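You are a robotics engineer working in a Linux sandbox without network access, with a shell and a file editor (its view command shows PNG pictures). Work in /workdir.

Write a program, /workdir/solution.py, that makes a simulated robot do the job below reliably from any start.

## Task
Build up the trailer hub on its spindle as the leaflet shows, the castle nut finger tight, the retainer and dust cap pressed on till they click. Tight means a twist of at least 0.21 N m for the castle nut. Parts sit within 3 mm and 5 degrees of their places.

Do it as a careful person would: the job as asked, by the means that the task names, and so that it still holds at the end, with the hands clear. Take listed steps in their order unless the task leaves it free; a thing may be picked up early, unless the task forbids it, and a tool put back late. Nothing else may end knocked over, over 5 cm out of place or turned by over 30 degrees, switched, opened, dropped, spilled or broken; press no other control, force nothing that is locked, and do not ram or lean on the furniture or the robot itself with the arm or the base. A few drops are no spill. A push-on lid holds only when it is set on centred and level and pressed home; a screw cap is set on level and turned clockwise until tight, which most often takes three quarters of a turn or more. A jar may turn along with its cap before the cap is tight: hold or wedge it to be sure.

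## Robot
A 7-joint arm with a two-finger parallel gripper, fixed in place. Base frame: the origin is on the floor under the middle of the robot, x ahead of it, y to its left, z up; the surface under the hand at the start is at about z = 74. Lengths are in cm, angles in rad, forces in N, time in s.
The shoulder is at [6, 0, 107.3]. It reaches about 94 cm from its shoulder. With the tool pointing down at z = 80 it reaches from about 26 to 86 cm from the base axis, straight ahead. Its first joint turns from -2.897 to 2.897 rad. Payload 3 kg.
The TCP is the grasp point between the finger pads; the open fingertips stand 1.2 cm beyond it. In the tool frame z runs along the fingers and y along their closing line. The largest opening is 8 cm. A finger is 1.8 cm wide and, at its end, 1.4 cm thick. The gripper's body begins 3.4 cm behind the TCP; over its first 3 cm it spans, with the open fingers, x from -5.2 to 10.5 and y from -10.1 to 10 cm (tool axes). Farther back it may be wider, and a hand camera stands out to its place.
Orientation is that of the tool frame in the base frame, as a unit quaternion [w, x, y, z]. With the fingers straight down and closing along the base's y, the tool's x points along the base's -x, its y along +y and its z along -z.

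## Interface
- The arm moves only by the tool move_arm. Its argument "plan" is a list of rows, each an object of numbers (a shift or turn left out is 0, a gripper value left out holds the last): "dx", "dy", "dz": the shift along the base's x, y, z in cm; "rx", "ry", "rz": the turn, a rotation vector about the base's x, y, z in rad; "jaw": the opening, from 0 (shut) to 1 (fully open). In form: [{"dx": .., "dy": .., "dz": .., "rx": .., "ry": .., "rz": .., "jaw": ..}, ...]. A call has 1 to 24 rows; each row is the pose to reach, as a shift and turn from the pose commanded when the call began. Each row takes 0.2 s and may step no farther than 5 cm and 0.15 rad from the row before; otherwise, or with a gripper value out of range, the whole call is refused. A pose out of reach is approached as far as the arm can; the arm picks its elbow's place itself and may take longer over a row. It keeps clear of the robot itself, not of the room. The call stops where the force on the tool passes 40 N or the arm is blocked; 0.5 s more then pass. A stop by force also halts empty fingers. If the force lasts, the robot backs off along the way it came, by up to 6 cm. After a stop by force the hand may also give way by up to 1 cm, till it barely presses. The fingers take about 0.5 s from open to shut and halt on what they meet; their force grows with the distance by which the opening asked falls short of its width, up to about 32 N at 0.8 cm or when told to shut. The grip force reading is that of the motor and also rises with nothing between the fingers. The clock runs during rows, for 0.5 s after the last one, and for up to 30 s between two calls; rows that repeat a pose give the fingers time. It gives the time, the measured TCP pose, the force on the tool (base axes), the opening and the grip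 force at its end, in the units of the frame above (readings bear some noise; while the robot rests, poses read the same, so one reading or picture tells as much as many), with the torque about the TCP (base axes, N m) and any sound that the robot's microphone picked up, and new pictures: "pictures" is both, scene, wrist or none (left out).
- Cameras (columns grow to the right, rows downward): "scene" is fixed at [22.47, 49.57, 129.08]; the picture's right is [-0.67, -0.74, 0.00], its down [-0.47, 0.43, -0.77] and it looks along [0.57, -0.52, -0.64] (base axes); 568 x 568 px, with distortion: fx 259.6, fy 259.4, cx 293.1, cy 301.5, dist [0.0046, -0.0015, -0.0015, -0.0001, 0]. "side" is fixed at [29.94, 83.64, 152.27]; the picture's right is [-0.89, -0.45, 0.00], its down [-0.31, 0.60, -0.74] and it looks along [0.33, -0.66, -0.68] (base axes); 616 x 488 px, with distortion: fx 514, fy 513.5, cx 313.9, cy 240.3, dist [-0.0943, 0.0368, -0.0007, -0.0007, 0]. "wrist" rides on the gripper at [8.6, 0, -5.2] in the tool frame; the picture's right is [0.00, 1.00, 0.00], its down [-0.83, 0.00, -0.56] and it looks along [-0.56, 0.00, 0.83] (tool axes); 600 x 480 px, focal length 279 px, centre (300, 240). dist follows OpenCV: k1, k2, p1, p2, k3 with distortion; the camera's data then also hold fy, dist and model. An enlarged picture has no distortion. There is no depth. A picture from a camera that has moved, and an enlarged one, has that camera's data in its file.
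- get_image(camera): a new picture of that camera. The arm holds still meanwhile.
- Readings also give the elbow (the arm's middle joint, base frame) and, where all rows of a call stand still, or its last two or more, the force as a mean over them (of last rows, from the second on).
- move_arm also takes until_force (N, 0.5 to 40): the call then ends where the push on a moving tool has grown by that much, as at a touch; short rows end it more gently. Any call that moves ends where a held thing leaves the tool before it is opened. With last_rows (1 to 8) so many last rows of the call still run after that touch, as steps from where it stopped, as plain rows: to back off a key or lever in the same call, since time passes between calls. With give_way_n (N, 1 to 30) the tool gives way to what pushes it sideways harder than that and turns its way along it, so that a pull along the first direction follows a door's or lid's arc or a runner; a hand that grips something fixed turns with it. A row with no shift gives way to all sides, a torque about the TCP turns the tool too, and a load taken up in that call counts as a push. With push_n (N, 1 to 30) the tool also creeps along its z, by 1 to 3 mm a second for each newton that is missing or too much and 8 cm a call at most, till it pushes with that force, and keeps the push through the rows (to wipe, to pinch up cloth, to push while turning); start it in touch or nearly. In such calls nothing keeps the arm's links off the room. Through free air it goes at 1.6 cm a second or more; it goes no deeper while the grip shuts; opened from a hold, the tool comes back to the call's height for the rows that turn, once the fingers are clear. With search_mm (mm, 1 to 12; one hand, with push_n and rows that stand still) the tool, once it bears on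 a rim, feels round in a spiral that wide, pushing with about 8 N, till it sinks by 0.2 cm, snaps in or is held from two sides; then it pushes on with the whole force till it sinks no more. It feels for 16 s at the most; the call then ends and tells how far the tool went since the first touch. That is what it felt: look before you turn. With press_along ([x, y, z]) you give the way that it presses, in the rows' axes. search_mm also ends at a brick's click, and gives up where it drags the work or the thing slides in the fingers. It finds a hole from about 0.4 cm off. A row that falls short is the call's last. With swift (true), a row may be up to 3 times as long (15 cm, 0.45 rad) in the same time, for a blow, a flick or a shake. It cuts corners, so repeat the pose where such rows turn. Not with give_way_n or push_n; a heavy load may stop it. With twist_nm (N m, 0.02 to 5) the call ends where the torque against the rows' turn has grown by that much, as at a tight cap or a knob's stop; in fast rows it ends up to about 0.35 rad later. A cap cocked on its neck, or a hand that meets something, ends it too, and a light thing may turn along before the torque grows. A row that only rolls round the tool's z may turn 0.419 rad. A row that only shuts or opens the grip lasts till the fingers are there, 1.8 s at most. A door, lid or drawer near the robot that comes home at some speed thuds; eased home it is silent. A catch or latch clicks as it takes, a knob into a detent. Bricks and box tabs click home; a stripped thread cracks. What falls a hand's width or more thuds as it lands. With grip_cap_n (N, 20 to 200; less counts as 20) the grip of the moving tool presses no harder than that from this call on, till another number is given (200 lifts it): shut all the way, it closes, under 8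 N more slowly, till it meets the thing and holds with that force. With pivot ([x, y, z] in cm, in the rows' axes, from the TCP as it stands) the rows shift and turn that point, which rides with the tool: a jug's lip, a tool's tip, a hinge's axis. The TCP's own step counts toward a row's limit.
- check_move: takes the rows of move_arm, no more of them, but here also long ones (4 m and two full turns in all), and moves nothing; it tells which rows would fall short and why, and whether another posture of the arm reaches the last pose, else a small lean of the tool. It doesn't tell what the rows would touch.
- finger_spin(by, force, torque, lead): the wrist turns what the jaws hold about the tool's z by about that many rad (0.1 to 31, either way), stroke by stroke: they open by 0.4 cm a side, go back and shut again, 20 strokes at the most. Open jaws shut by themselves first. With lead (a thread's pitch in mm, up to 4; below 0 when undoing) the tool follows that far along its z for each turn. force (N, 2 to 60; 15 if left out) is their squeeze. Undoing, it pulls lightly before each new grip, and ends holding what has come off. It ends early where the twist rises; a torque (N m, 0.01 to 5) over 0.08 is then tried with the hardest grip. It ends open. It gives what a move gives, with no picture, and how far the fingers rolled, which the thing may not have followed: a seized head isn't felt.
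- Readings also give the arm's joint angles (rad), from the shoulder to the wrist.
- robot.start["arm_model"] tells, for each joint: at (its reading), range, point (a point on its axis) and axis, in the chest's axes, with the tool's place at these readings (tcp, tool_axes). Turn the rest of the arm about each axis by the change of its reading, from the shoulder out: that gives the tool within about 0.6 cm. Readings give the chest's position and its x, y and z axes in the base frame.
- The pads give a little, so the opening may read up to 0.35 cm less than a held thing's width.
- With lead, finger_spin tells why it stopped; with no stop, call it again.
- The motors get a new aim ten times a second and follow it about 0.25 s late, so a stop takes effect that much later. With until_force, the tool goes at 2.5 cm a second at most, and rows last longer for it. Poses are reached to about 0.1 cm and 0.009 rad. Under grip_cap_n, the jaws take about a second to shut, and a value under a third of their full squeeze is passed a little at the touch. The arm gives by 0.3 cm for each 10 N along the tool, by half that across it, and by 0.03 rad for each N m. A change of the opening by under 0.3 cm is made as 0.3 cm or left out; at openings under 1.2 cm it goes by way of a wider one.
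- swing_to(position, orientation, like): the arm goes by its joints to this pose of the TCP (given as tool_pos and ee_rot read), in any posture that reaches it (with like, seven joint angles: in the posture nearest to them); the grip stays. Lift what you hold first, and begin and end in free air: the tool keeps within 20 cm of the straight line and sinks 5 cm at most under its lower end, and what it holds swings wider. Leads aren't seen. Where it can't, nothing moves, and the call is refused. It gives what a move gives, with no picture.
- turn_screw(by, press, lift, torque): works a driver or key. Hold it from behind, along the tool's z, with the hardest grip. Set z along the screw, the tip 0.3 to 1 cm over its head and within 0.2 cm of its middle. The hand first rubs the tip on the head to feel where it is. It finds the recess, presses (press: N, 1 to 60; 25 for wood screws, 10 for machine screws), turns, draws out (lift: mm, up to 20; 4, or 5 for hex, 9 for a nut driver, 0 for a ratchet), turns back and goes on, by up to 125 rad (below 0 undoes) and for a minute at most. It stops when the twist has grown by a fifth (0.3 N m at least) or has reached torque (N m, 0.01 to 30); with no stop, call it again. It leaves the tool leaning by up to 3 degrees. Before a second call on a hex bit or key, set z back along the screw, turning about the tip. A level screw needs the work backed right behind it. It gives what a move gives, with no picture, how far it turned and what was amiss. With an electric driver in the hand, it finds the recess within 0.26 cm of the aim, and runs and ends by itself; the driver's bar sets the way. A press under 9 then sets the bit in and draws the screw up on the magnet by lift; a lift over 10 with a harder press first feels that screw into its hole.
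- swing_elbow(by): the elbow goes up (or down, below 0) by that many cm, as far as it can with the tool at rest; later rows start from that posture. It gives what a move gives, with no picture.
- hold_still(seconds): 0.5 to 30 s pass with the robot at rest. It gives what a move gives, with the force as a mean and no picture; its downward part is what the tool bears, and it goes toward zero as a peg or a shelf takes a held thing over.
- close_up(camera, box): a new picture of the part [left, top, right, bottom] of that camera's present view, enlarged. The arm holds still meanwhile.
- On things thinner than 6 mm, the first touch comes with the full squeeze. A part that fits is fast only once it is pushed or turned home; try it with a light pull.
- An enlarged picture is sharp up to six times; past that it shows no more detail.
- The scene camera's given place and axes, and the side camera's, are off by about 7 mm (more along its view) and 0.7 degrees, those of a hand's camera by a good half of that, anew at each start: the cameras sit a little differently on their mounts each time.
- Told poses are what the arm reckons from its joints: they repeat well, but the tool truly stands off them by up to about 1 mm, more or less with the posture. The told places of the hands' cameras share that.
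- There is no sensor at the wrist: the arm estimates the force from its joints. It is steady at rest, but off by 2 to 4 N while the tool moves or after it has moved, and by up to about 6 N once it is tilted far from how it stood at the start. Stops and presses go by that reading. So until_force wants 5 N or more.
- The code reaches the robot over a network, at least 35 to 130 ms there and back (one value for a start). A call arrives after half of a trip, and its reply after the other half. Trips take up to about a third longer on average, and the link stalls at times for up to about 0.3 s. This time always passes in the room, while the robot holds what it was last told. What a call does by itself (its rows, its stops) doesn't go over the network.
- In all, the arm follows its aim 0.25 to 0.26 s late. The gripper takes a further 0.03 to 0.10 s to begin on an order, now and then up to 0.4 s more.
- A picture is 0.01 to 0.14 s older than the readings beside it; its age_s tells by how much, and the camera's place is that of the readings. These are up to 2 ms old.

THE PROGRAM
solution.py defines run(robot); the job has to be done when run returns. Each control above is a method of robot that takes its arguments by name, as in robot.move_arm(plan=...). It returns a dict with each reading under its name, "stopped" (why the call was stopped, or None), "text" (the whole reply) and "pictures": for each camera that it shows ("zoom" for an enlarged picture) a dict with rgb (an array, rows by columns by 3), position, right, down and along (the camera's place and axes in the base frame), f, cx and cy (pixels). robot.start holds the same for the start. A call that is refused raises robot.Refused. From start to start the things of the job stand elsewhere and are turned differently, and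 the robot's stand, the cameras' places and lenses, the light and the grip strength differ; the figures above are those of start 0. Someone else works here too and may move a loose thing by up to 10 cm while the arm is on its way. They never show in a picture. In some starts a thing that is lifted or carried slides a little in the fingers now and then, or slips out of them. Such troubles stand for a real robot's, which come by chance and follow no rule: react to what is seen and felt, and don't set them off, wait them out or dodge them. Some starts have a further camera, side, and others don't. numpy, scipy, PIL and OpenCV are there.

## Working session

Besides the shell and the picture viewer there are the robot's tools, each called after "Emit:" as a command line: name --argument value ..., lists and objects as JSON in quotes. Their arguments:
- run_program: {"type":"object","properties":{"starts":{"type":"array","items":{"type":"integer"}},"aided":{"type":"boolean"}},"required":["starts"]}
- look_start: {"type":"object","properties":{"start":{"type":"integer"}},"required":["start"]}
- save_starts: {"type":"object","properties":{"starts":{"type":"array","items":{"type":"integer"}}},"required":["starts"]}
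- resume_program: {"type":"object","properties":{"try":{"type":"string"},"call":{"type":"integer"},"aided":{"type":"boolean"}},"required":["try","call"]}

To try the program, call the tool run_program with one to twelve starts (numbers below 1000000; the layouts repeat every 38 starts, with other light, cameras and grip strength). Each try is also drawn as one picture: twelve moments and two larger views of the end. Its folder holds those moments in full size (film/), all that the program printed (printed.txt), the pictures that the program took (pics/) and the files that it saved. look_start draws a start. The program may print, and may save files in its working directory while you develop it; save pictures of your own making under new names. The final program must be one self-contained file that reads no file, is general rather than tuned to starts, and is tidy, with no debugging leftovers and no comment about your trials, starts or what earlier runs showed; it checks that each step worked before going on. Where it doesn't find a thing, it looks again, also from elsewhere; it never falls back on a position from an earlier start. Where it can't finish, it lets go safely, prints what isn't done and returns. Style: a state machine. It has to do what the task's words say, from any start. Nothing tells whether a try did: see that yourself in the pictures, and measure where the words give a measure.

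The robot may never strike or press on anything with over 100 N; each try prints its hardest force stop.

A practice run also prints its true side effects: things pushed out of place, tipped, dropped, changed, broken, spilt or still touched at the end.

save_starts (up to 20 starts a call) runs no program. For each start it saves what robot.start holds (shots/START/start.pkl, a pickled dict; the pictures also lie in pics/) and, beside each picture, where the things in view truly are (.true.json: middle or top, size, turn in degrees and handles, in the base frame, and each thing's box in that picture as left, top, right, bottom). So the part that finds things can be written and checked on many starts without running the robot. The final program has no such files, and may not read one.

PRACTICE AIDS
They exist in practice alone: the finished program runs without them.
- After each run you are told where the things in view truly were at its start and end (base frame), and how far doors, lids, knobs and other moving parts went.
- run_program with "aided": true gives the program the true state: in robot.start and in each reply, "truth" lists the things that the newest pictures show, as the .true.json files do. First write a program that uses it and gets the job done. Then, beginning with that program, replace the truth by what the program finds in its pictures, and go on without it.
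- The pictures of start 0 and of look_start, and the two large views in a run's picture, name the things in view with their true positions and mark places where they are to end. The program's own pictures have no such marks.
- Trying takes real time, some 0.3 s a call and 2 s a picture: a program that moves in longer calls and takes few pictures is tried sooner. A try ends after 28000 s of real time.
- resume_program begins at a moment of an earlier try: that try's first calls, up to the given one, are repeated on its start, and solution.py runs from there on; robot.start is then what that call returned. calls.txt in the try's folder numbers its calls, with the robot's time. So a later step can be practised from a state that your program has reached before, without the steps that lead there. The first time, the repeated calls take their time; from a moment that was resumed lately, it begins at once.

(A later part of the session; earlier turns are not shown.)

```bash
cd /workdir && ls -la . src dev && cat src/a_vision.py
```

```text
.:
total 92
drwxr-xr-x  9 agent agent  4096 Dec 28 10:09 .
drwxr-xr-x 22 root  root   4096 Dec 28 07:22 ..
drwxr-xr-x  2 agent agent  4096 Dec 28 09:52 dev
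drwxr-xr-x  2 agent agent  4096 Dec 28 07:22 pics
drwxr-xr-x 60 agent agent  4096 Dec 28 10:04 runs
drwxr-xr-x 22 agent agent  4096 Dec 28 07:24 shots
-rw-r--r--  1 agent agent 56410 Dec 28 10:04 solution.py
drwxr-xr-x  2 agent agent  4096 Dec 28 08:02 src
drwxr-xr-x  2 agent agent  4096 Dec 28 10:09 src_v1
drwxr-xr-x  3 agent agent  4096 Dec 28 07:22 start0

dev:
total 172
drwxr-xr-x 2 agent agent  4096 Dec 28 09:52 .
drwxr-xr-x 9 agent agent  4096 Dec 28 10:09 ..
-rw-r--r-- 1 agent agent  3208 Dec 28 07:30 base.py
-rw-r--r-- 1 agent agent   623 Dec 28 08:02 build.py
-rw-r--r-- 1 agent agent   176 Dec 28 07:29 cal0.npy
-rw-r--r-- 1 agent agent  2823 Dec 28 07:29 fit1.py
-rw-r--r-- 1 agent agent  1974 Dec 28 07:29 fit2.py
-rw-r--r-- 1 agent agent  2412 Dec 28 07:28 geo.py
-rw-r--r-- 1 agent agent  4361 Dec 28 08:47 hook.py
-rw-r--r-- 1 agent agent  2262 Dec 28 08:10 lab.py
-rw-r--r-- 1 agent agent 16486 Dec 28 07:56 layouts.pkl
-rw-r--r-- 1 agent agent   572 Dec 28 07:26 mont.py
-rw-r--r-- 1 agent agent  3066 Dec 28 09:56 o_flip.py
-rw-r--r-- 1 agent agent    18 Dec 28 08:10 o_lenient.py
-rw-r--r-- 1 agent agent   820 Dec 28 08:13 o_noise.py
-rw-r--r-- 1 agent agent  1121 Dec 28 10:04 o_t.py
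-rw-r--r-- 1 agent agent 50749 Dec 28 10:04 prog.py
-rw-r--r-- 1 agent agent  1138 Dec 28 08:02 show.py
-rw-r--r-- 1 agent agent  1119 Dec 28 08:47 summ.py
-rw-r--r-- 1 agent agent  1641 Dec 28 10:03 t.py
-rw-r--r-- 1 agent agent  1681 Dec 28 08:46 t_bias.py
-rw-r--r-- 1 agent agent  1616 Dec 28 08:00 t_plan.py
-rw-r--r-- 1 agent agent  1638 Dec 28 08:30 t_rings.py
-rw-r--r-- 1 agent agent  2673 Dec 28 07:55 t_spot.py
-rw-r--r-- 1 agent agent  1687 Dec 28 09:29 t_stud.py
-rw-r--r-- 1 agent agent   555 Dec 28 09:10 x_lib.py

src:
total 72
drwxr-xr-x 2 agent agent  4096 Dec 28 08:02 .
drwxr-xr-x 9 agent agent  4096 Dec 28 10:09 ..
-rw-r--r-- 1 agent agent 21510 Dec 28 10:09 a_vision.py
-rw-r--r-- 1 agent agent  6552 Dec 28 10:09 b_arm.py
-rw-r--r-- 1 agent agent 10921 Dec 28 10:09 c_plan.py
-rw-r--r-- 1 agent agent 18139 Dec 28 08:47 d_job.py
"""Builds up the trailer hub on its spindle in the leaflet's order.

The hand camera is calibrated on the spindle. Each part is then found on the bench, gripped,
measured in the fingers, fitted, and measured once more in its place. Lengths are in cm.
"""
from contextlib import suppress
from dataclasses import dataclass, field
from itertools import islice, product

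import cv2
import numpy as np
from scipy.optimize import least_squares
from scipy.spatial.transform import Rotation

BENCH = 74.0
SHOULDER = np.array([6.0, 0.0, 107.3])
ALONG, ACROSS, UP = np.eye(3)
DOWN = np.diag([-1.0, 1.0, -1.0])        # the tool's axes with the fingers straight down
GOOD_MATCH, SURE_MATCH = 0.5, 0.8        # shares of a shape's edges that a picture confirms


def turn(vector):
    return Rotation.from_rotvec(vector).as_matrix()


def unit(vector):
    return vector / np.maximum(np.linalg.norm(vector, axis=-1, keepdims=True), 1e-9)


def heading(angle):
    return np.array([np.cos(angle), np.sin(angle), 0.0])


def at_height(point, z):
    return np.r_[point[:2], z]


def lean_of(axis):
    """The rotation vector that tips the vertical onto this axis."""
    side = np.cross(UP, axis)
    return unit(side) * np.arctan2(np.linalg.norm(side), axis[2])


def level_distance(a, b):
    return np.linalg.norm((a - b)[..., :2], axis=-1)


def wrap(angle, period=2 * np.pi):
    return (angle + period / 2) % period - period / 2


def ramp(x, low, high):
    return np.clip((x - low) / (high - low), 0, 1)


def span(reach, step):
    count = int(np.ceil(reach / step))
    return np.arange(-count, count + 1) * step


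def lattice(*lines):
    """All sums of one vector out of each (direction, reach, step) line."""
    points = np.zeros((1, 3))
    for direction, reach, step in lines:
        points = (points[:, None] + span(reach, step)[:, None] * direction).reshape(-1, 3)
    return points


def level_grid(reach, step):
    return lattice((ALONG, reach, step), (ACROSS, reach, step))


# ---------------------------------------------------------------- shapes

def ring(radius, z, x=0.0, y=0.0, count=64):
    """Points and tangents along a level circle."""
    a = (np.arange(count) + 0.5) * 2 * np.pi / count
    return (np.c_[x + radius * np.cos(a), y + radius * np.sin(a), np.full(count, z)],
            np.c_[-np.sin(a), np.cos(a), np.zeros(count)])


def line(start, end, count):
    start, end = np.array(start, float), np.array(end, float)
    share = (np.arange(count)[:, None] + 0.5) / count
    return start + share * (end - start), np.tile(unit(end - start), (count, 1))


def outline(corners, z, count):
    return [line([*a, z], [*b, z], count) for a, b in zip(corners, np.roll(corners, -1, 0))]


def lathe(*profile):
    """The inside test of a solid of revolution with this (radius, z) profile."""
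    cell = 0.025
    grid = np.zeros((600, 300), np.uint8)
    cv2.fillPoly(grid, [np.round(np.array(profile) / cell).astype(np.int32) + [0, 4]], 1)
    grid = cv2.erode(grid, np.ones((5, 5), np.uint8)) > 0

    def inside(p):
        row = np.clip(p[..., 2] / cell + 4.5, 0, 599).astype(int)
        return grid[row, np.minimum(np.hypot(p[..., 0], p[..., 1]) / cell + 0.5, 299).astype(int)]
    return inside


class Shape:
    """The edges that show from above and from below, and the solid that hides some of them."""

    def __init__(self, edges, profile, inside=None, under_edges=None, period=0.0, tilts=()):
        self.above, self.below = ([np.vstack(column) for column in zip(*side)] for side in (edges, under_edges or edges))
        self.profile, self.inside = np.array(profile, float), inside or lathe(*profile)
        self.radius, self.height = self.profile.max(0)
        self.period = period            # of its turn about the axis; 0 for a round thing
        self.tilts = tilts              # at which it may come to rest after a fall

    def depth(self, tilt):
        """How far the lowest point lies under the middle."""
        radius, z = self.profile.T
        return (radius * np.sin(tilt) - (z - self.height / 2) * np.cos(tilt)).max()


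LEANING = (0.15, 0.33)
OVERTURNED = (np.pi, np.pi - 0.15, np.pi - 0.33)


def round_shape(rings, overturned_rings, profile, tilts):
    """The rings are the (radius, z) of the edges, as it stands upright and as it stands upside down."""
    height = max(z for _, z in profile)
    return Shape([ring(*r) for r in rings], profile, tilts=tilts,
                 under_edges=[ring(radius, height - z) for radius, z in overturned_rings])


def hub_shape():
    edges = [ring(*r) for r in [(2.85, 7.956), (2.786, 8.0), (2.485, 8.0), (2.392, 7.866), (6.189, 2.036)]]
    edges += [ring(0.492, 4.753, x, y, 16) for x, y in product((-3.588, 3.588), repeat=2)]
    profile = [(2.4, 0), (3.0, 0), (3.0, 1.2), (6.2, 1.2), (6.2, 2.0), (2.85, 2.0), (2.85, 8.0), (2.4, 8.0)]
    return Shape(edges, profile, period=np.pi / 2, tilts=LEANING)


def nut_shape():
    """A hexagon with a bore, and a small block standing over each flat."""
    normals = np.array([heading(k * np.pi / 3)[:2] for k in range(6)])
    corners = np.array([1.648 * heading((k + 0.5) * np.pi / 3)[:2] for k in range(6)])
    edges = outline(corners, 0.0, 14) + outline(corners, 1.292, 8) + [ring(0.966, z, count=32) for z in (0, 1.292)]
    edges += [line([*corner, 0], [*corner, 1.292], 10) for corner in corners]
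    for normal in normals:
        side = 0.316 * np.array([-normal[1], normal[0]])
        for middle in (0.985 * normal, 1.263 * normal):
            edges += [line([*(middle - side), 1.766], [*(middle + side), 1.766], 4)]
            edges += [line([*end, 1.35], [*end, 1.72], 2) for end in (middle - side, middle + side)]

    def inside(p):
        out, z = (p[..., :2] @ normals.T).max(-1), p[..., 2]
        square = (p[..., :2] ** 2).sum(-1)
        body = (out < 1.4) & (square > 1.0) & (z > 0.03) & (z < 1.26)
        return body | (out > 1.0) & (out < 1.245) & (square - out ** 2 < 0.088) & (z > 1.2) & (z < 1.745)
    profile = [(1.43, 0), (1.43, 1.29), (1.26, 1.78)]
    return Shape(edges, profile, inside, period=np.pi / 3, tilts=(*OVERTURNED, np.pi / 2, *LEANING))


def spindle_shape(with_plate):
    shaft = lathe((0, 3.8), (1.6, 3.8), (1.6, 4.5), (1.25, 4.7), (1.25, 11.3), (0.95, 11.7),
                  (0.95, 12.93), (0.78, 13.11), (0, 13.11))
    edges = [ring(0.777, 13.11), ring(0.943, 12.935), ring(1.25, 11.31), ring(1.6, 4.5)]
    edges += [ring(0.5, 0.81, x, y, 20) for x, y in product((-3.6, 3.6), (-5.6, 5.6))]
    if with_plate:
        edges += outline(np.array([(5, 7), (-5, 7), (-5, -7), (5, -7)]), 0.5, 40)

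    def inside(p):
        return shaft(p) | (np.abs(p[..., :2]).max(-1) < 2.5) & (p[..., 2] < 3.8)
    return Shape(edges, [(8.6, 0), (0.78, 13.11)], inside, period=np.pi)


SPINDLE, SPINDLE_AND_PLATE = spindle_shape(False), spindle_shape(True)
HUB, NUT = hub_shape(), nut_shape()
SEAL_FACE = [(2.287, 0.836), (2.226, 0.897), (1.724, 0.897), (1.622, 0.795), (2.284, 0.046), (1.644, 0.085)]
SEAL = round_shape(SEAL_FACE, SEAL_FACE, [(1.63, 0), (2.3, 0), (2.3, 0.9), (1.63, 0.9)], (np.pi / 2, *LEANING))
BEARING_BORE = [(1.418, 1.497), (1.27, 1.345), (1.317, 0.077)]
NARROW_END = [*BEARING_BORE, (1.87, 1.4), (1.73, 1.496), (1.905, 1.23), (2.17, 0.116)]
WIDE_END = [*BEARING_BORE, (2.187, 1.376), (2.093, 1.493), (1.868, 0.092)]
NARROW_END_UP = round_shape(
    NARROW_END, WIDE_END, [(1.28, 0), (2.2, 0), (2.2, 0.2), (1.88, 1.4), (1.76, 1.5), (1.42, 1.5), (1.28, 1.35)],
    (*OVERTURNED, 1.83, *LEANING))
WIDE_END_UP = round_shape(
    WIDE_END, NARROW_END, [(1.28, 0), (1.88, 0), (2.2, 1.3), (2.2, 1.4), (2.09, 1.5), (1.42, 1.5), (1.28, 1.35)],
    (*OVERTURNED, 1.31, *LEANING))
WASHER_FACE = [(1.893, 0.263), (1.843, 0.3), (1.038, 0.3), (0.975, 0.24), (1.877, 0.03), (0.994, 0.03)]
WASHER = round_shape(WASHER_FACE, WASHER_FACE, [(0.98, 0), (1.9, 0), (1.9, 0.3), (0.98, 0.3)], (*LEANING, 0.55))
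RETAINER = round_shape(
    [(1.626, 0.995), (1.58, 1.04), (0.637, 1.04), (0.587, 0.99), (0.597, 0.63), (1.625, 0.05)],
    [(1.626, 0.99), (1.46, 0.99), (1.346, 0.869), (1.351, 0.435), (0.588, 0.381), (1.625, 0.05)],
    [(1.35, 0), (1.63, 0), (1.63, 1.04), (0.6, 1.04), (0.6, 0.63), (1.35, 0.63)], (*OVERTURNED, np.pi / 2, *LEANING))
CAP = round_shape(
    [(2.206, 3.125), (2.304, 2.875), (2.55, 0.822), (2.55, 0.62), (2.295, 0.82)],
    [(2.009, 3.142), (2.213, 3.141), (2.32, 3.014), (2.322, 2.559), (2.55, 2.55), (2.554, 2.362), (2.304, 0.295)],
    [(2.0, 0), (2.2, 0), (2.3, 0.15), (2.3, 0.62), (2.56, 0.62), (2.56, 0.82), (2.3, 0.82), (2.3, 2.87),
     (2.2, 3.13), (0, 3.17), (0, 2.9), (2.0, 2.9)], (*OVERTURNED, 1.69, *LEANING))


@dataclass
class Pose:
    """Where a shape stands: the middle of its foot, its axes, and how well the picture agreed."""
    foot: np.ndarray
    axes: np.ndarray = field(default_factory=lambda: np.eye(3))
    match: float = 0.0

    @property
    def axis(self):
        return self.axes[:, 2]

    @property
    def tilt(self):
        return np.arccos(np.clip(self.axis[2], -1, 1))

    @property
    def yaw(self):
        return np.arctan2(self.axes[1, 0], self.axes[0, 0])

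    def place(self, points):
        return self.foot + points @ self.axes.T

    def local(self, points):
        return (points - self.foot) @ np.linalg.inv(self.axes).T

    def middle(self, shape):
        return self.foot + self.axis * shape.height / 2

    def moved(self, shape, move):
        """Shifted by move[:3], and turned by move[3:] about the shape's middle."""
        return pose_about(shape, self.middle(shape) + move[:3], turn(move[3:]) @ self.axes)


def pose_about(shape, middle, axes):
    return Pose(middle - axes[:, 2] * shape.height / 2, axes)


def poses_at_tilt(shape, middle, tilt):
    """The shape tilted that far in all directions, and turned about its own axis where that shows."""
    level, lying = np.sin(tilt) < 0.01, np.sin(tilt) > 0.9
    directions = np.linspace(0, 2 * np.pi, 1 if level else 36 if lying else 12, endpoint=False)
    spins = [0.0] if lying or not shape.period else np.arange(0, shape.period, 0.12 if level else 0.26)
    return [pose_about(shape, middle, turn(direction * UP) @ turn(tilt * ACROSS) @ turn(spin * UP))
            for direction, spin in product(directions, spins)]


def best_of(poses):
    return max(poses, key=lambda pose: pose.match, default=Pose(np.zeros(3)))


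# ---------------------------------------------------------------- pictures

class View:
    """One picture of the hand camera. mount is the camera's shift and turn off its told place."""

    def __init__(self, picture, mount):
        self.rgb, self.f, self.mount = picture["rgb"], picture["f"], mount
        self.centre = np.array([picture["cx"], picture["cy"]]) - 0.5
        u, _, vt = np.linalg.svd(np.array([picture["right"], picture["down"], picture["along"]], float).T)
        self.told = np.array(picture["position"], float), u @ vt
        self.size = np.array(self.rgb.shape[1::-1])
        self.tone = cv2.GaussianBlur(np.sqrt(self.rgb.astype(np.float32) / 255), (0, 0), 1.1)
        self.known_edge_maps = {}

    def camera(self, mount=None):
        mount = self.mount if mount is None else mount
        origin, axes = self.told
        return origin + axes @ mount[:3], axes @ turn(mount[3:])

    def project(self, points, mount=None):
        origin, axes = self.camera(mount)
        p = (points - origin) @ axes
        return self.centre + self.f * p[..., :2] / np.maximum(p[..., 2:], 1e-3)

    def scale(self, point):
        """Pixels per cm at that point."""
        origin, axes = self.camera()
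        return self.f / max((point - origin) @ axes[:, 2], 1.0)

    def holds(self, pixels, border=3):
        return ((pixels > border) & (pixels < self.size - 1 - border)).all(-1)

    def visible(self, shape, pose, hiders=()):
        """Points and tangents of the shape's edges that this camera can see."""
        origin = self.camera()[0]
        points, tangents = shape.above if pose.local(origin)[2] > shape.height / 2 else shape.below
        placed = pose.place(points)
        steps = np.r_[np.arange(0.1, 3, 0.08), np.arange(3, 15, 0.2)]
        rays = placed[:, None] + steps[:, None] * unit(origin - placed)[:, None]
        seen = self.holds(self.project(placed))
        for inside, where in [(shape.inside, pose), *hiders]:
            seen[seen] = ~inside(where.local(rays[seen])).any(1)
        return points[seen], tangents[seen]

    def normals(self, pose, points, tangents):
        pixels = self.project(pose.place(points))
        along = unit(self.project(pose.place(points + 0.01 * tangents)) - pixels)
        return pixels, along[:, ::-1] * [1, -1]

    def edges(self, pixels, normals, reach):
        """For each pixel the offset along its normal to a nearby edge, and whether there is one."""
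        offsets = span(reach + 1, 0.5)
        profile = 0
        for side in (-1.5, 0, 1.5):
            at = pixels[:, None] + side * normals[:, None, ::-1] * [1, -1] + offsets[:, None] * normals[:, None]
            profile = profile + cv2.remap(self.tone, at.astype(np.float32), None, cv2.INTER_LINEAR,
                                          borderMode=cv2.BORDER_REPLICATE) / 3
        slope = np.linalg.norm(profile[:, 2:] - profile[:, :-2], axis=2)
        before, here, after, offsets = slope[:, :-2], slope[:, 1:-1], slope[:, 2:], offsets[2:-2]
        peaks = (here >= before) & (here >= after) & (here > 0.006)
        score = peaks * np.sqrt(here) * np.exp(-(offsets / reach) ** 2)
        best = np.arange(len(pixels)), score.argmax(1)
        bend = np.minimum(before[best] - 2 * here[best] + after[best], -1e-6)
        return offsets[best[1]] + 0.25 * (before[best] - after[best]) / bend, peaks[best]

    def edge_maps(self, blur):
        """How clearly an edge runs through each pixel, for each of 12 directions of its normal."""
        if blur in self.known_edge_maps:
            return self.known_edge_maps[blur]
        tone = cv2.GaussianBlur(self.tone, (0, 0), blur)
        gx, gy = (cv2.Sobel(tone, cv2.CV_32F, *order, scale=blur / 8) for order in ((1, 0), (0, 1)))
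        xx, yy, xy = (gx * gx).sum(2), (gy * gy).sum(2), (gx * gy).sum(2)
        maps = []
        for a in np.arange(12) * np.pi / 12:
            across = np.maximum(xx * np.cos(a) ** 2 + yy * np.sin(a) ** 2 + xy * np.sin(2 * a), 0)
            edge = np.maximum(np.sqrt(across) - 2 * np.sqrt(np.maximum(xx + yy - across, 0)), 0)
            maps.append(edge / (edge + 0.02))
        return self.known_edge_maps.setdefault(blur, np.array(maps, np.float32))

    def colours(self):
        """How much each pixel looks like each material, judged against the bench's own green."""
        log = np.log(cv2.GaussianBlur(self.rgb.astype(np.float32), (0, 0), 0.7) + 8)
        bench = log[..., 1] - log[..., ::2].max(-1) > 0.06
        log = log - np.median(log[bench] if bench.any() else log[0], axis=0)
        red, blue, light = log[..., 0] - log[..., 1], log[..., 2] - log[..., 1], log[..., 1]
        dark = ramp(-light, 0.45, 0.7) * ramp(-red, -0.35, -0.25)
        green = ramp(-np.hypot(red, blue), -0.13, -0.06)
        return {"green": green * (1 - dark), "dark": dark, "other": 1 - green,
                "red": ramp(red, 0.33, 0.5) * ramp(blue, -0.2, -0.1),
                "blue": ramp(blue - red, 0.3, 0.7),
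                "brass": ramp(-blue, 0.3, 0.45) * ramp(red, 0.15, 0.3),
                "wood": ramp(red - blue, 0.2, 0.35) * ramp(red, 0.15, 0.3),
                "steel": ramp(red, 0.07, 0.14) * ramp(-red, -0.45, -0.35) * ramp(blue, -0.05, 0.05) * (1 - dark)}

    def sample(self, image, points):
        """The image's values at a grid of points in the room."""
        return cv2.remap(image.astype(np.float32), self.project(points).astype(np.float32), None, cv2.INTER_LINEAR)


def search(view, shape, poses, shifts, hiders, blur):
    """Yields these poses, each with all these shifts, beginning with the one whose edges show best."""
    maps, scores = view.edge_maps(blur), np.zeros((len(poses), len(shifts)))
    for pose, row in zip(poses, scores):
        points, tangents = view.visible(shape, pose, hiders)
        if len(points) < 20:
            continue
        every = len(points) * len(shifts) // 600000 + 1
        points, tangents = points[::every], tangents[::every]
        normals = view.normals(pose, points, tangents)[1]
        bins = np.round(np.arctan2(normals[:, 1], normals[:, 0]) * 12 / np.pi).astype(int) % 12
        pixels = np.clip(view.project(pose.place(points) + shifts[:, None]) + 0.5, 0, view.size - 1).astype(int)
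        row[:] = maps[bins, pixels[..., 1], pixels[..., 0]].mean(1)
    while scores.max() > 0:
        which, shift = np.unravel_index(scores.argmax(), scores.shape)
        yield Pose(poses[which].foot + shifts[shift], poses[which].axes, scores.max())
        scores[:, np.linalg.norm(shifts - shifts[shift], axis=1) < 0.15] = 0


def refine(view, shape, pose, ways, hiders, reaches):
    """Fits the pose to the edges in the view. ways has a row for each way in which it may move."""
    x = np.zeros(len(ways))

    def pose_at(x):
        return pose.moved(shape, x @ ways)

    def misfit(x):
        return ((view.project(pose_at(x).place(points[found])) - targets[found]) * normals[found]).sum(1)

    for reach in reaches:
        points, tangents = view.visible(shape, pose_at(x), hiders)
        if len(points) < 20:
            return Pose(pose.foot, pose.axes)
        pixels, normals = view.normals(pose_at(x), points, tangents)
        offsets, found = view.edges(pixels, normals, reach)
        targets = pixels + offsets[:, None] * normals
        for _ in range(3):
            error = misfit(x)
            slopes = np.array([misfit(x + 1e-3 * step) - error for step in np.eye(len(x))]).T / 1e-3
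            weighted = slopes.T * (0.5 / (1 + (error / (0.35 * reach)) ** 2))
            x = x - np.linalg.solve(weighted @ slopes + np.eye(len(x)), weighted @ error + x)
    result = pose_at(x)
    tolerance = max(1.2, 0.028 * view.scale(result.foot))
    result.match = (np.abs(misfit(x)) < tolerance).sum() / max(len(points), 40)
    return result


def locate(view, shape, poses, shifts, ways, hiders=(), blur=2.0, reaches=(6, 4, 3, 2.5, 2, 2), starts=4):
    """The pose that fits the view best, refined from the most promising starts."""
    fits = []
    for start in islice(search(view, shape, poses, shifts, hiders, blur), starts):
        fits.append(refine(view, shape, start, ways, hiders, reaches))
        if fits[-1].match > SURE_MATCH:
            break
    return best_of(fits)


def freedom(x=0.0, y=0.0, z=0.0, rx=0.0, ry=0.0, rz=0.0, axes=np.eye(3)):
    """Ways for refine: shifts along and turns about the given axes, each of the size to be expected."""
    rows = np.diag([x, y, z, rx, ry, rz]) @ np.kron(np.eye(2), axes.T)
    return rows[np.abs(rows).sum(1) > 0]


# Each look is a list of bands round a thing's axis: material, height, inner and outer radius,
# and the shares of that material between which the band goes from unlike to like the thing.
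LOOKS = {
    "spindle": [("dark", 0.8, 2.0, 5.2, 0.2, 1.0), ("green", 0.8, 8.5, 9.5, 0.1, 1.0)],
    "seal": [("red", 0.7, 1.7, 2.2, 0.1, 0.9), ("red", 0.5, 0, 0.8, 1.0, 0.0), ("green", 0.4, 3.2, 3.8, 0.0, 0.9)],
    "bearing": [("other", 1.5, 1.45, 1.95, 0.4, 1.0), ("other", 1.5, 0, 0.9, 1.3, 0.2),
                ("red", 1.2, 1.4, 2.2, 0.6, 0.1), ("green", 0.7, 3.2, 3.8, 0.3, 0.95)],
    "hub": [("steel", 2.0, 3.0, 5.8, 0.2, 0.9), ("green", 1.5, 7.2, 8.2, 0.2, 0.8)],
    "washer": [("brass", 1.5, 1.1, 1.7, 0.1, 1.0), ("green", 0.5, 5.5, 6.5, 0.1, 0.8)],
    "nut": [("dark", 0.9, 0, 1.5, 0.2, 0.95), ("green", 0.9, 2.8, 3.4, 0.3, 0.95)],
    "retainer": [("blue", 0.7, 0.7, 1.55, 0.1, 0.95), ("green", 0.5, 2.5, 3.1, 0.0, 0.9)],
    "cap": [("steel", 3.3, 0, 1.9, 0.4, 1.0), ("green", 2.5, 3.9, 4.6, 0.3, 0.95)],
}
CELL = 0.25
FINGER_ROW = 335                         # the open fingers cover the wide picture below this row


class BenchMap:
    """A wide picture laid out on a level grid at the bench's height."""

    def __init__(self, view):
        origin, axes = view.camera()
        middle, side = origin + axes[:, 2] * (BENCH - origin[2]) / axes[2, 2], span(55.0, CELL)
        self.grid = np.stack(np.broadcast_arrays(middle[0] + side[:, None], middle[1] + side, BENCH), -1)
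        pixels = view.project(self.grid)
        self.seen = view.holds(pixels) & (pixels[..., 1] < FINGER_ROW)
        self.view, self.colours = view, view.colours()

    def share(self, material, z, inner, outer):
        """For each cell, the share of that material in a band round it."""
        radius = np.hypot(*np.meshgrid(span(outer, CELL), span(outer, CELL)))
        band = ((radius >= inner) & (radius <= outer)).astype(np.float32)
        return cv2.filter2D(self.view.sample(self.colours[material], self.grid + z * UP), -1, band / band.sum())

    def places(self, look, allowed=True, count=3):
        """The places that resemble the look most, as (score, foot)."""
        score = np.prod([ramp(self.share(*band[:4]), *band[4:]) for band in LOOKS[look]], axis=0)
        score = cv2.GaussianBlur(score * (self.seen & allowed), (0, 0), 1.5)
        found = []
        while len(found) < count and score.max() > 0.15:
            foot = self.grid.reshape(-1, 3)[score.argmax()]
            found.append((score.max(), foot))
            score[level_distance(self.grid, foot) < LOOKS[look][-1][3]] = 0
        return found
```

```bash
cd /workdir && cat src/b_arm.py src/c_plan.py
```

```text
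# ---------------------------------------------------------------- arm and camera

ROLL_MIDDLE, ROLL_REACH = 0.78, 2.6      # the yaws that the wrist allows, counted from the arm's bearing
TIP = 1.2                                # the fingertips stand this far beyond the TCP


class Interrupted(Exception):
    """A move through free air didn't get to its end."""


def bearing(point):
    return np.arctan2(point[..., 1], point[..., 0] - SHOULDER[0])


def tool_axes(yaw, tilt=0.0):
    """The fingers point down; a tilt above 0 lowers the camera's side of the hand."""
    return turn(yaw * UP) @ turn(-tilt * ACROSS) @ DOWN


def attitude(position, axes):
    """The tool's lean about x and y and its yaw, the yaw counted the way the wrist gets there."""
    lean = lean_of(-axes[:, 2])
    across = turn(-lean) @ axes[:, 1]
    middle = bearing(position) + ROLL_MIDDLE
    return lean + UP * (middle + wrap(np.arctan2(-across[0], across[1]) - middle))


def axes_of(attitude):
    return turn(attitude * [1, 1, 0]) @ tool_axes(attitude[2])


class Arm:
    """Moves the tool to poses in the base frame and keeps the newest readings."""

    def __init__(self, robot):
        self.robot = robot
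        self.sounds, self.lost_hold = set(), False
        self.read(robot.start)

    def read(self, reply, aim=None):
        """Takes in a reply. aim is the commanded position and attitude, if the call ran as planned.
        Rows count from the commanded pose, so that is followed here, evened out against the readings."""
        self.position, self.opening = np.array(reply["tool_pos"], float), reply["opening"]
        self.axes = Rotation.from_quat(np.roll(reply["ee_rot"], -1)).as_matrix()
        self.sounds.add(reply.get("heard"))
        self.lost_hold |= "left the tool" in (reply["stopped"] or "")
        reached = np.r_[self.position, attitude(self.position, self.axes)]
        if aim is None or reply["stopped"] or np.abs(reached - aim).max() > 0.35:
            self.aim, self.readings = reached, 1
        else:
            self.readings = min(self.readings + 1, 5)
            self.aim = aim + (reached - aim) / self.readings
        return reply

    @property
    def pose(self):
        return Pose(self.position, self.axes)

    def jaws(self, opening):
        self.read(self.robot.move_arm(plan=[{"jaw": float(np.clip(opening / 8, 0, 1))}]), self.aim)

    def push(self, force):
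        """Presses along the fingers, giving way to the sides."""
        self.read(self.robot.move_arm(plan=[{}] * 8, push_n=force, give_way_n=3))

    def follow(self, aims, **options):
        """Runs through these positions and attitudes in one call. Tells what stopped it, or None."""
        plan = []
        for aim in aims:
            rotation = Rotation.from_matrix(axes_of(aim[3:]) @ axes_of(self.aim[3:]).T).as_rotvec()
            row = np.r_[aim[:3] - self.aim[:3], rotation]
            plan.append(dict(zip(("dx", "dy", "dz", "rx", "ry", "rz"), map(float, row))))
        return self.read(self.robot.move_arm(plan=plan, **options), aims[-1])["stopped"]

    def move(self, position, axes=None, step=4.5, settle=0, **options):
        """Goes straight to the pose. Tells what stopped it on the way, or None."""
        goal = np.r_[position, attitude(position, axes_of(self.aim[3:]) if axes is None else axes)]
        for _ in range(12):
            way = goal - self.aim
            count = int(max(np.linalg.norm(way[:3]) / step, (np.linalg.norm(way[3:5]) + abs(way[5])) / 0.14)) + 1
            aims = [self.aim + way * k / count for k in range(1, count + 1)]
            if count <= 20:
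                return self.follow(aims + [goal] * settle, **options)
            stopped = self.follow(aims[:20], **options)
            if stopped:
                return stopped
        return "the arm doesn't get on"

    def go(self, position, axes=None, **options):
        stopped = self.move(position, axes, **options)
        if stopped or np.linalg.norm(self.position - position) > 1.0:
            raise Interrupted(stopped or "the pose is out of reach")

    def rise(self, height):
        if self.position[2] < height - 0.5:
            self.go(at_height(self.aim, height), step=3.0)

    def travel(self, position, axes, height):
        """Goes to the pose, crossing the bench no lower than that height."""
        self.rise(height)
        if position[2] < height - 0.5:
            self.go(at_height(position, height), axes)
        self.go(position, axes, settle=2)

    def feel_down(self, position, axes=None, force=6.0, step=0.25):
        """Goes down slowly till it touches something. Tells how far above the goal it ended."""
        self.move(position, axes, step, until_force=force)
        return self.position[2] - position[2]


class Eye:
    """The hand camera."""

    def __init__(self, arm):
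        self.arm, self.mount = arm, np.zeros(6)
        self.first_pose, self.first = arm.pose, self.wide()

    def wide(self):
        return View(self.arm.robot.get_image(camera="wrist")["pictures"]["wrist"], self.mount)

    def close(self, shape, pose, margin):
        """An enlarged picture of the shape and that many cm round it."""
        points = self.first_pose.place(self.arm.pose.local(pose.place(shape.above[0])))
        pixels, size = self.first.project(points), self.first.size
        extent = np.ptp(pixels, axis=0) + 2 * margin * self.first.scale(points.mean(0))
        box = np.round(size * np.clip((extent / size).max(), 1 / 6, 0.9) / 20) * 20
        box = np.round(size * box[0] / size[0])
        corner = np.clip(np.round((pixels.min(0) + pixels.max(0) - box) / 2), 0, size - box)
        reply = self.arm.robot.close_up(camera="wrist", box=[int(v) for v in (*corner, *(corner + box))])
        return View(reply["pictures"]["zoom"], self.mount)

    def calibrate(self, sightings):
        """Sets the camera's mount so that all sightings, each (view, points, pixels), show one spindle,
        and gives that spindle."""
        def spindle_at(x):
            return Pose(at_height(x[6:8], BENCH), turn(x[8] * UP))

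        def misfit(x):
            errors = [(view.project(spindle_at(x).place(points), x[:6]) - pixels).ravel() / np.sqrt(len(points))
                      for view, _, points, pixels in sightings]
            return np.concatenate([*errors, x[:3] / 0.4, x[3:6] / 0.007])

        last = sightings[-1][1]
        x = least_squares(misfit, np.r_[self.mount, last.foot[:2], last.yaw], x_scale="jac").x
        self.mount[:] = x[:6]
        return spindle_at(x)


# ---------------------------------------------------------------- the parts and the room for the hand

@dataclass(eq=False)
class Part:
    name: str
    look: str
    shape: Shape
    width: float                         # between the fingers
    grip: float                          # height of the TCP over its foot
    seat: float                          # height of its foot over the bench once it is fitted
    touch: float                         # and where it first bears when it is lowered
    fitting: str = "slip"                # "slip", "screw" or "press"
    squash: float = 0.0                  # a soft part is squeezed by just this much

    @property
    def opening(self):
        """Of the fingers round it."""
        return min(self.width + 2.0, 8.0)

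    def columns(self, pose):
        """Upright cylinders (x, y, radius, top) that enclose the part."""
        x, y, z = pose.middle(self.shape)
        if self.shape is HUB:
            return [(x, y, radius, pose.foot[2] + top) for radius, top in ((6.2, 2.0), (5.7, 4.8), (2.85, 8.0))]
        return [(x, y, 4.6 if on_rest(self, pose) else self.shape.radius, z + self.shape.depth(np.pi - pose.tilt))]


PARTS = [Part("grease seal", "seal", SEAL, 4.6, 1.35, 3.8, 3.8, squash=1.1),
         Part("inner bearing", "bearing", NARROW_END_UP, 4.4, 1.0, 4.7, 4.7),
         Part("wheel hub", "hub", HUB, 5.7, 6.3, 4.35, 4.35),
         Part("outer bearing", "bearing", WIDE_END_UP, 4.4, 1.8, 10.2, 10.2),
         Part("spindle washer", "washer", WASHER, 3.8, 0.95, 11.7, 11.7),
         Part("castle nut", "nut", NUT, 2.9, 1.8, 12.0, 13.0, "screw"),
         Part("nut retainer", "retainer", RETAINER, 3.3, 1.35, 13.5, 13.8, "press"),
         Part("dust cap", "cap", CAP, 4.7, 2.4, 11.9, 12.33, "press")]
WHEEL_HUB = PARTS[2]
REST_HEIGHT = 1.6                        # of the wooden rail that the washer lies on
ARM_LENGTH = 71.94                       # from the shoulder to the wrist, stretched
LEAFLET_SLOPE = np.radians(28)
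GRASP_TILTS = (0, 0.12, 0.22, 0.33, 0.42, 0.5, 0.58, -0.12, -0.22, -0.33, -0.44, -0.55, -0.66, -0.78, -0.9, -1.0)
RELEASE_TILTS = np.linspace(-1.0, 0.5, 76)


def on_rest(part, pose):
    return part.shape is WASHER and abs(pose.foot[2] - BENCH - REST_HEIGHT) < 0.4 and pose.tilt < 0.1


def box_points(x, y, z, spacing=1.6):
    sides = [np.linspace(low, high, int(np.ceil((high - low) / spacing)) + 1) for low, high in (x, y, z)]
    return np.array(list(product(*sides)))


HAND_BODY = np.vstack([box_points((-3.2, 3.2), (-10.1, 10.1), (-3.4, -3.4)),
                       box_points((-5.2, -5.2), (-10.1, 10.1), (-4.2, -4.2)),
                       box_points((-5.2, 3.2), (-10.1, 10.1), (-11, -5.9), 2.9),
                       box_points((4.8, 8.0), (-3.5, 3.5), (-3.4, -3.4)),
                       box_points((9.8, 9.8), (-3.5, 3.5), (-4.9, -4.9)),
                       box_points((6, 11.5), (-3.5, 3.5), (-11, -6.8), 3.0)])


def finger_points(opening):
    inner = opening / 2
    finger = np.vstack([box_points((-0.9, 0.9), (inner, inner + 1.5), (-1.0, TIP), 2.2),
                        box_points((-1.0, 1.0), (inner, inner + 3.2), (-2.2, -2.2), 2.0)])
    return np.vstack([finger, finger * [1, -1, 1]])


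def hand_depth(tilt):
    """How far the fingertips, or at a steep tilt the hand's body, reach under the TCP."""
    sine, cosine = np.abs(np.sin(tilt)), np.cos(tilt)
    return np.maximum(TIP * cosine + 0.9 * sine, np.where(tilt < 0, 5.15 * sine - 4.4 * cosine, 9.75 * sine - 5.05 * cosine))


def wrist_of(positions, axes):
    """Where the wrist's middle is for each pose of the tool."""
    along = axes[:, :, 2]
    knuckle = positions - 20.7 * along
    out = knuckle - SHOULDER
    return knuckle - 8.8 * unit(out - (out * along).sum(1, keepdims=True) * along)


def within_reach(positions, axes):
    """For each pose of the tool, whether the arm's length and the wrist's roll and bend allow it."""
    roll = np.arctan2(-axes[:, 0, 1], axes[:, 1, 1]) - bearing(positions)
    stretch = np.linalg.norm(wrist_of(positions, axes) - SHOULDER, axis=1)
    outward = np.arcsin((unit((positions - SHOULDER) * [1, 1, 0]) * axes[:, :, 2]).sum(1))
    return ((np.abs(wrap(roll - ROLL_MIDDLE)) < ROLL_REACH) & (stretch < ARM_LENGTH - 0.2)
            & (outward < 0.013 * level_distance(positions, SHOULDER) - 0.14))


@dataclass
class Surroundings:
    columns: list                        # the things on the bench, as upright cylinders
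    leaflet: Pose
    failed: list                         # poses of the tool that came to nothing

    def room(self, positions, axes, opening):
        """For each pose of the tool, the least distance of hand and forearm from the things on the bench."""
        fingers = finger_points(opening)
        tool_points = np.vstack([fingers, HAND_BODY, np.outer([-13, -18, -23], UP)])
        wrist = wrist_of(positions, axes)
        back = unit(SHOULDER - wrist)
        left = unit(np.cross(axes[:, :, 2], back))
        forearm = [wrist + along * back + side * left for along in (0, 5, 10, 15, 20) for side in (-0.5, 3.5, 7.5)]
        points = np.concatenate([positions[:, None] + np.einsum("nij,kj->nki", axes, tool_points),
                                 np.stack(forearm, 1)], 1).astype(np.float32)
        radii = np.r_[np.zeros(len(tool_points) - 3), np.full(3, 5.0), np.full(len(forearm), 5.3)]
        ahead, aside, above = np.moveaxis(self.leaflet.local(points), -1, 0)
        gaps = np.maximum(above * np.sin(LEAFLET_SLOPE) - ahead * np.cos(LEAFLET_SLOPE), np.abs(aside) - 30)
        gaps[:, len(fingers):] = np.minimum(gaps, above + 1.0)[:, len(fingers):]
        for x, y, radius, top in self.columns:
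            out, over = np.hypot(points[..., 0] - x, points[..., 1] - y) - radius, points[..., 2] - top
            gaps = np.minimum(gaps, np.where((out > 0) & (over > 0), np.hypot(out, over), np.maximum(out, over)))
        return (gaps - radii).min(1)

    def cost(self, positions, axes, opening):
        """For each pose of the tool, what speaks against it: little room, or an earlier failure like it."""
        room = self.room(positions, axes, opening)
        cost = 2 * np.maximum(2 - room, 0) + 12 * np.maximum(0.7 - room, 0)
        for pose in self.failed:
            unlike = ((positions - pose.foot) ** 2).sum(1) / 16 + 4 * ((axes - pose.axes) ** 2).sum((1, 2))
            cost = cost + 6 * np.exp(-unlike)
        return cost


@dataclass
class Grasp:
    axes: np.ndarray
    shift: np.ndarray                    # of the TCP from the part's foot
    direct: bool                         # the part can go straight on to the spindle in this grasp
    cost: float


def closing_directions(part, pose):
    """A yaw of the tool that suits the part, and the period after which another does (0: all do)."""
    if np.sin(pose.tilt) > 0.1:
        return np.arctan2(pose.axis[1], pose.axis[0]), np.pi
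    if on_rest(part, pose):
        return pose.yaw, np.pi
    if part.shape.period:
        return pose.yaw + np.pi / 2, part.shape.period
    return bearing(pose.foot), 0.0


def plan_grasp(part, pose, surroundings, floor=BENCH):
    """The grasp that reaches the part with room to spare and lets the hand stand it most nearly upright,
    or None. The TCP stays above the floor."""
    shape, middle = part.shape, pose.middle(part.shape)
    support = middle[2] - shape.depth(pose.tilt)
    facing, period = closing_directions(part, pose)
    yaws, tilts, shorts = np.array(list(product(facing + np.arange(24) * np.pi / 12, GRASP_TILTS, (0, 0.4, 0.8, 1.2)))).T
    sine, cosine = np.abs(np.sin(tilts)), np.cos(tilts)
    askew = np.abs(wrap(yaws - facing, period)) if period else 0 * yaws
    able = ((shorts == 0) | (tilts != 0) & (shorts < TIP * sine + 0.9 * cosine - 0.45)) & (askew < 0.3)
    widest = shape.profile[shape.profile[:, 0] > shape.radius - 0.01]
    if max(pose.place(np.array([0, 0, z]))[2] for z in widest[:, 1]) < support + 0.45 and not on_rest(part, pose):
        able &= shorts == 0              # only the lowest corner of a tilted finger meets such a low rim
        shorts = TIP * sine - 0.65 * cosine
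    ahead = np.c_[np.cos(yaws), np.sin(yaws), 0 * yaws]
    anchor = pose.place(part.grip * UP) if pose.tilt < 0.1 or shape is HUB else middle
    positions = anchor - (shorts * np.sign(tilts))[:, None] * ahead
    lowest = BENCH + hand_depth(tilts) if on_rest(part, pose) else support + hand_depth(tilts) - 0.2
    positions[:, 2] = np.maximum(max(anchor[2], floor), lowest)
    axes = np.array([tool_axes(yaw, tilt) for yaw, tilt in zip(yaws, tilts)])
    able &= within_reach(positions, axes)
    if not able.any():
        return None
    lean = np.arctan2(ahead @ pose.axis, pose.axis[2])
    left_over = np.abs(wrap((lean + tilts)[:, None] - RELEASE_TILTS)).min(1)
    cost = (2 * (tilts != 0) + 4 * np.abs(tilts) + 3 * np.maximum(shorts, 0) + 5 * askew + 12 * left_over
            + 0.3 * np.abs(wrap(yaws - bearing(middle))) + 999 * ~able)
    cost[able] += surroundings.cost(positions[able], axes[able], part.opening)
    best = cost.argmin()
    direct = tilts[best] == 0 and pose.tilt < 0.1 and (askew[best] < 0.1 or shape is not NUT)
    return Grasp(axes[best], positions[best] - pose.foot, direct, cost[best])


def plan_set_down(part, held, start, chart, surroundings):
    """The tool's pose that stands the held part as upright as it can on a free spot within easy reach, or None."""
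    shape = part.shape
    tilt = max(RELEASE_TILTS, key=lambda tilt: (tool_axes(0, tilt) @ held.axis)[2])
    standing = Pose(tool_axes(0, tilt) @ held.foot, tool_axes(0, tilt) @ held.axes)
    height = max(shape.depth(standing.tilt) - standing.middle(shape)[2], hand_depth(tilt))
    radius = level_distance(chart.grid, SHOULDER)
    free = (chart.share("green", 0, 0, shape.radius + 3) > 0.97) & chart.seen & (radius > 42) & (radius < 72)
    spots = chart.grid[::10, ::10][free[::10, ::10]] + height * UP
    if tilt < -0.6:
        spots = spots[np.abs(level_distance(spots, SHOULDER) - 52) < 4]
    if not len(spots):
        return None
    gaps = [level_distance(spots, np.array([x, y, 0])) - size - shape.radius - (11 if top > BENCH + 4 else 5)
            for x, y, size, top in surroundings.columns]
    gaps.append(-surroundings.leaflet.local(spots)[:, 0] - shape.radius - 12)
    spot_costs = 0.05 * level_distance(spots, start.foot) + np.maximum(-np.min(gaps, axis=0), 0)
    chosen, rolls = np.array(list(product(np.argsort(spot_costs)[:40], range(-3, 7)))).T
    positions = spots[chosen]
    axes = np.array([tool_axes(bearing(spot) + roll * np.pi / 6, tilt) for spot, roll in zip(positions, rolls)])
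    cost = (spot_costs[chosen] + (0.1 + abs(tilt)) * np.abs(rolls) + 999 * ~within_reach(positions, axes)
            + surroundings.cost(positions, axes, part.opening))
    return Pose(positions[cost.argmin()], axes[cost.argmin()]) if cost.min() < 999 else None
```

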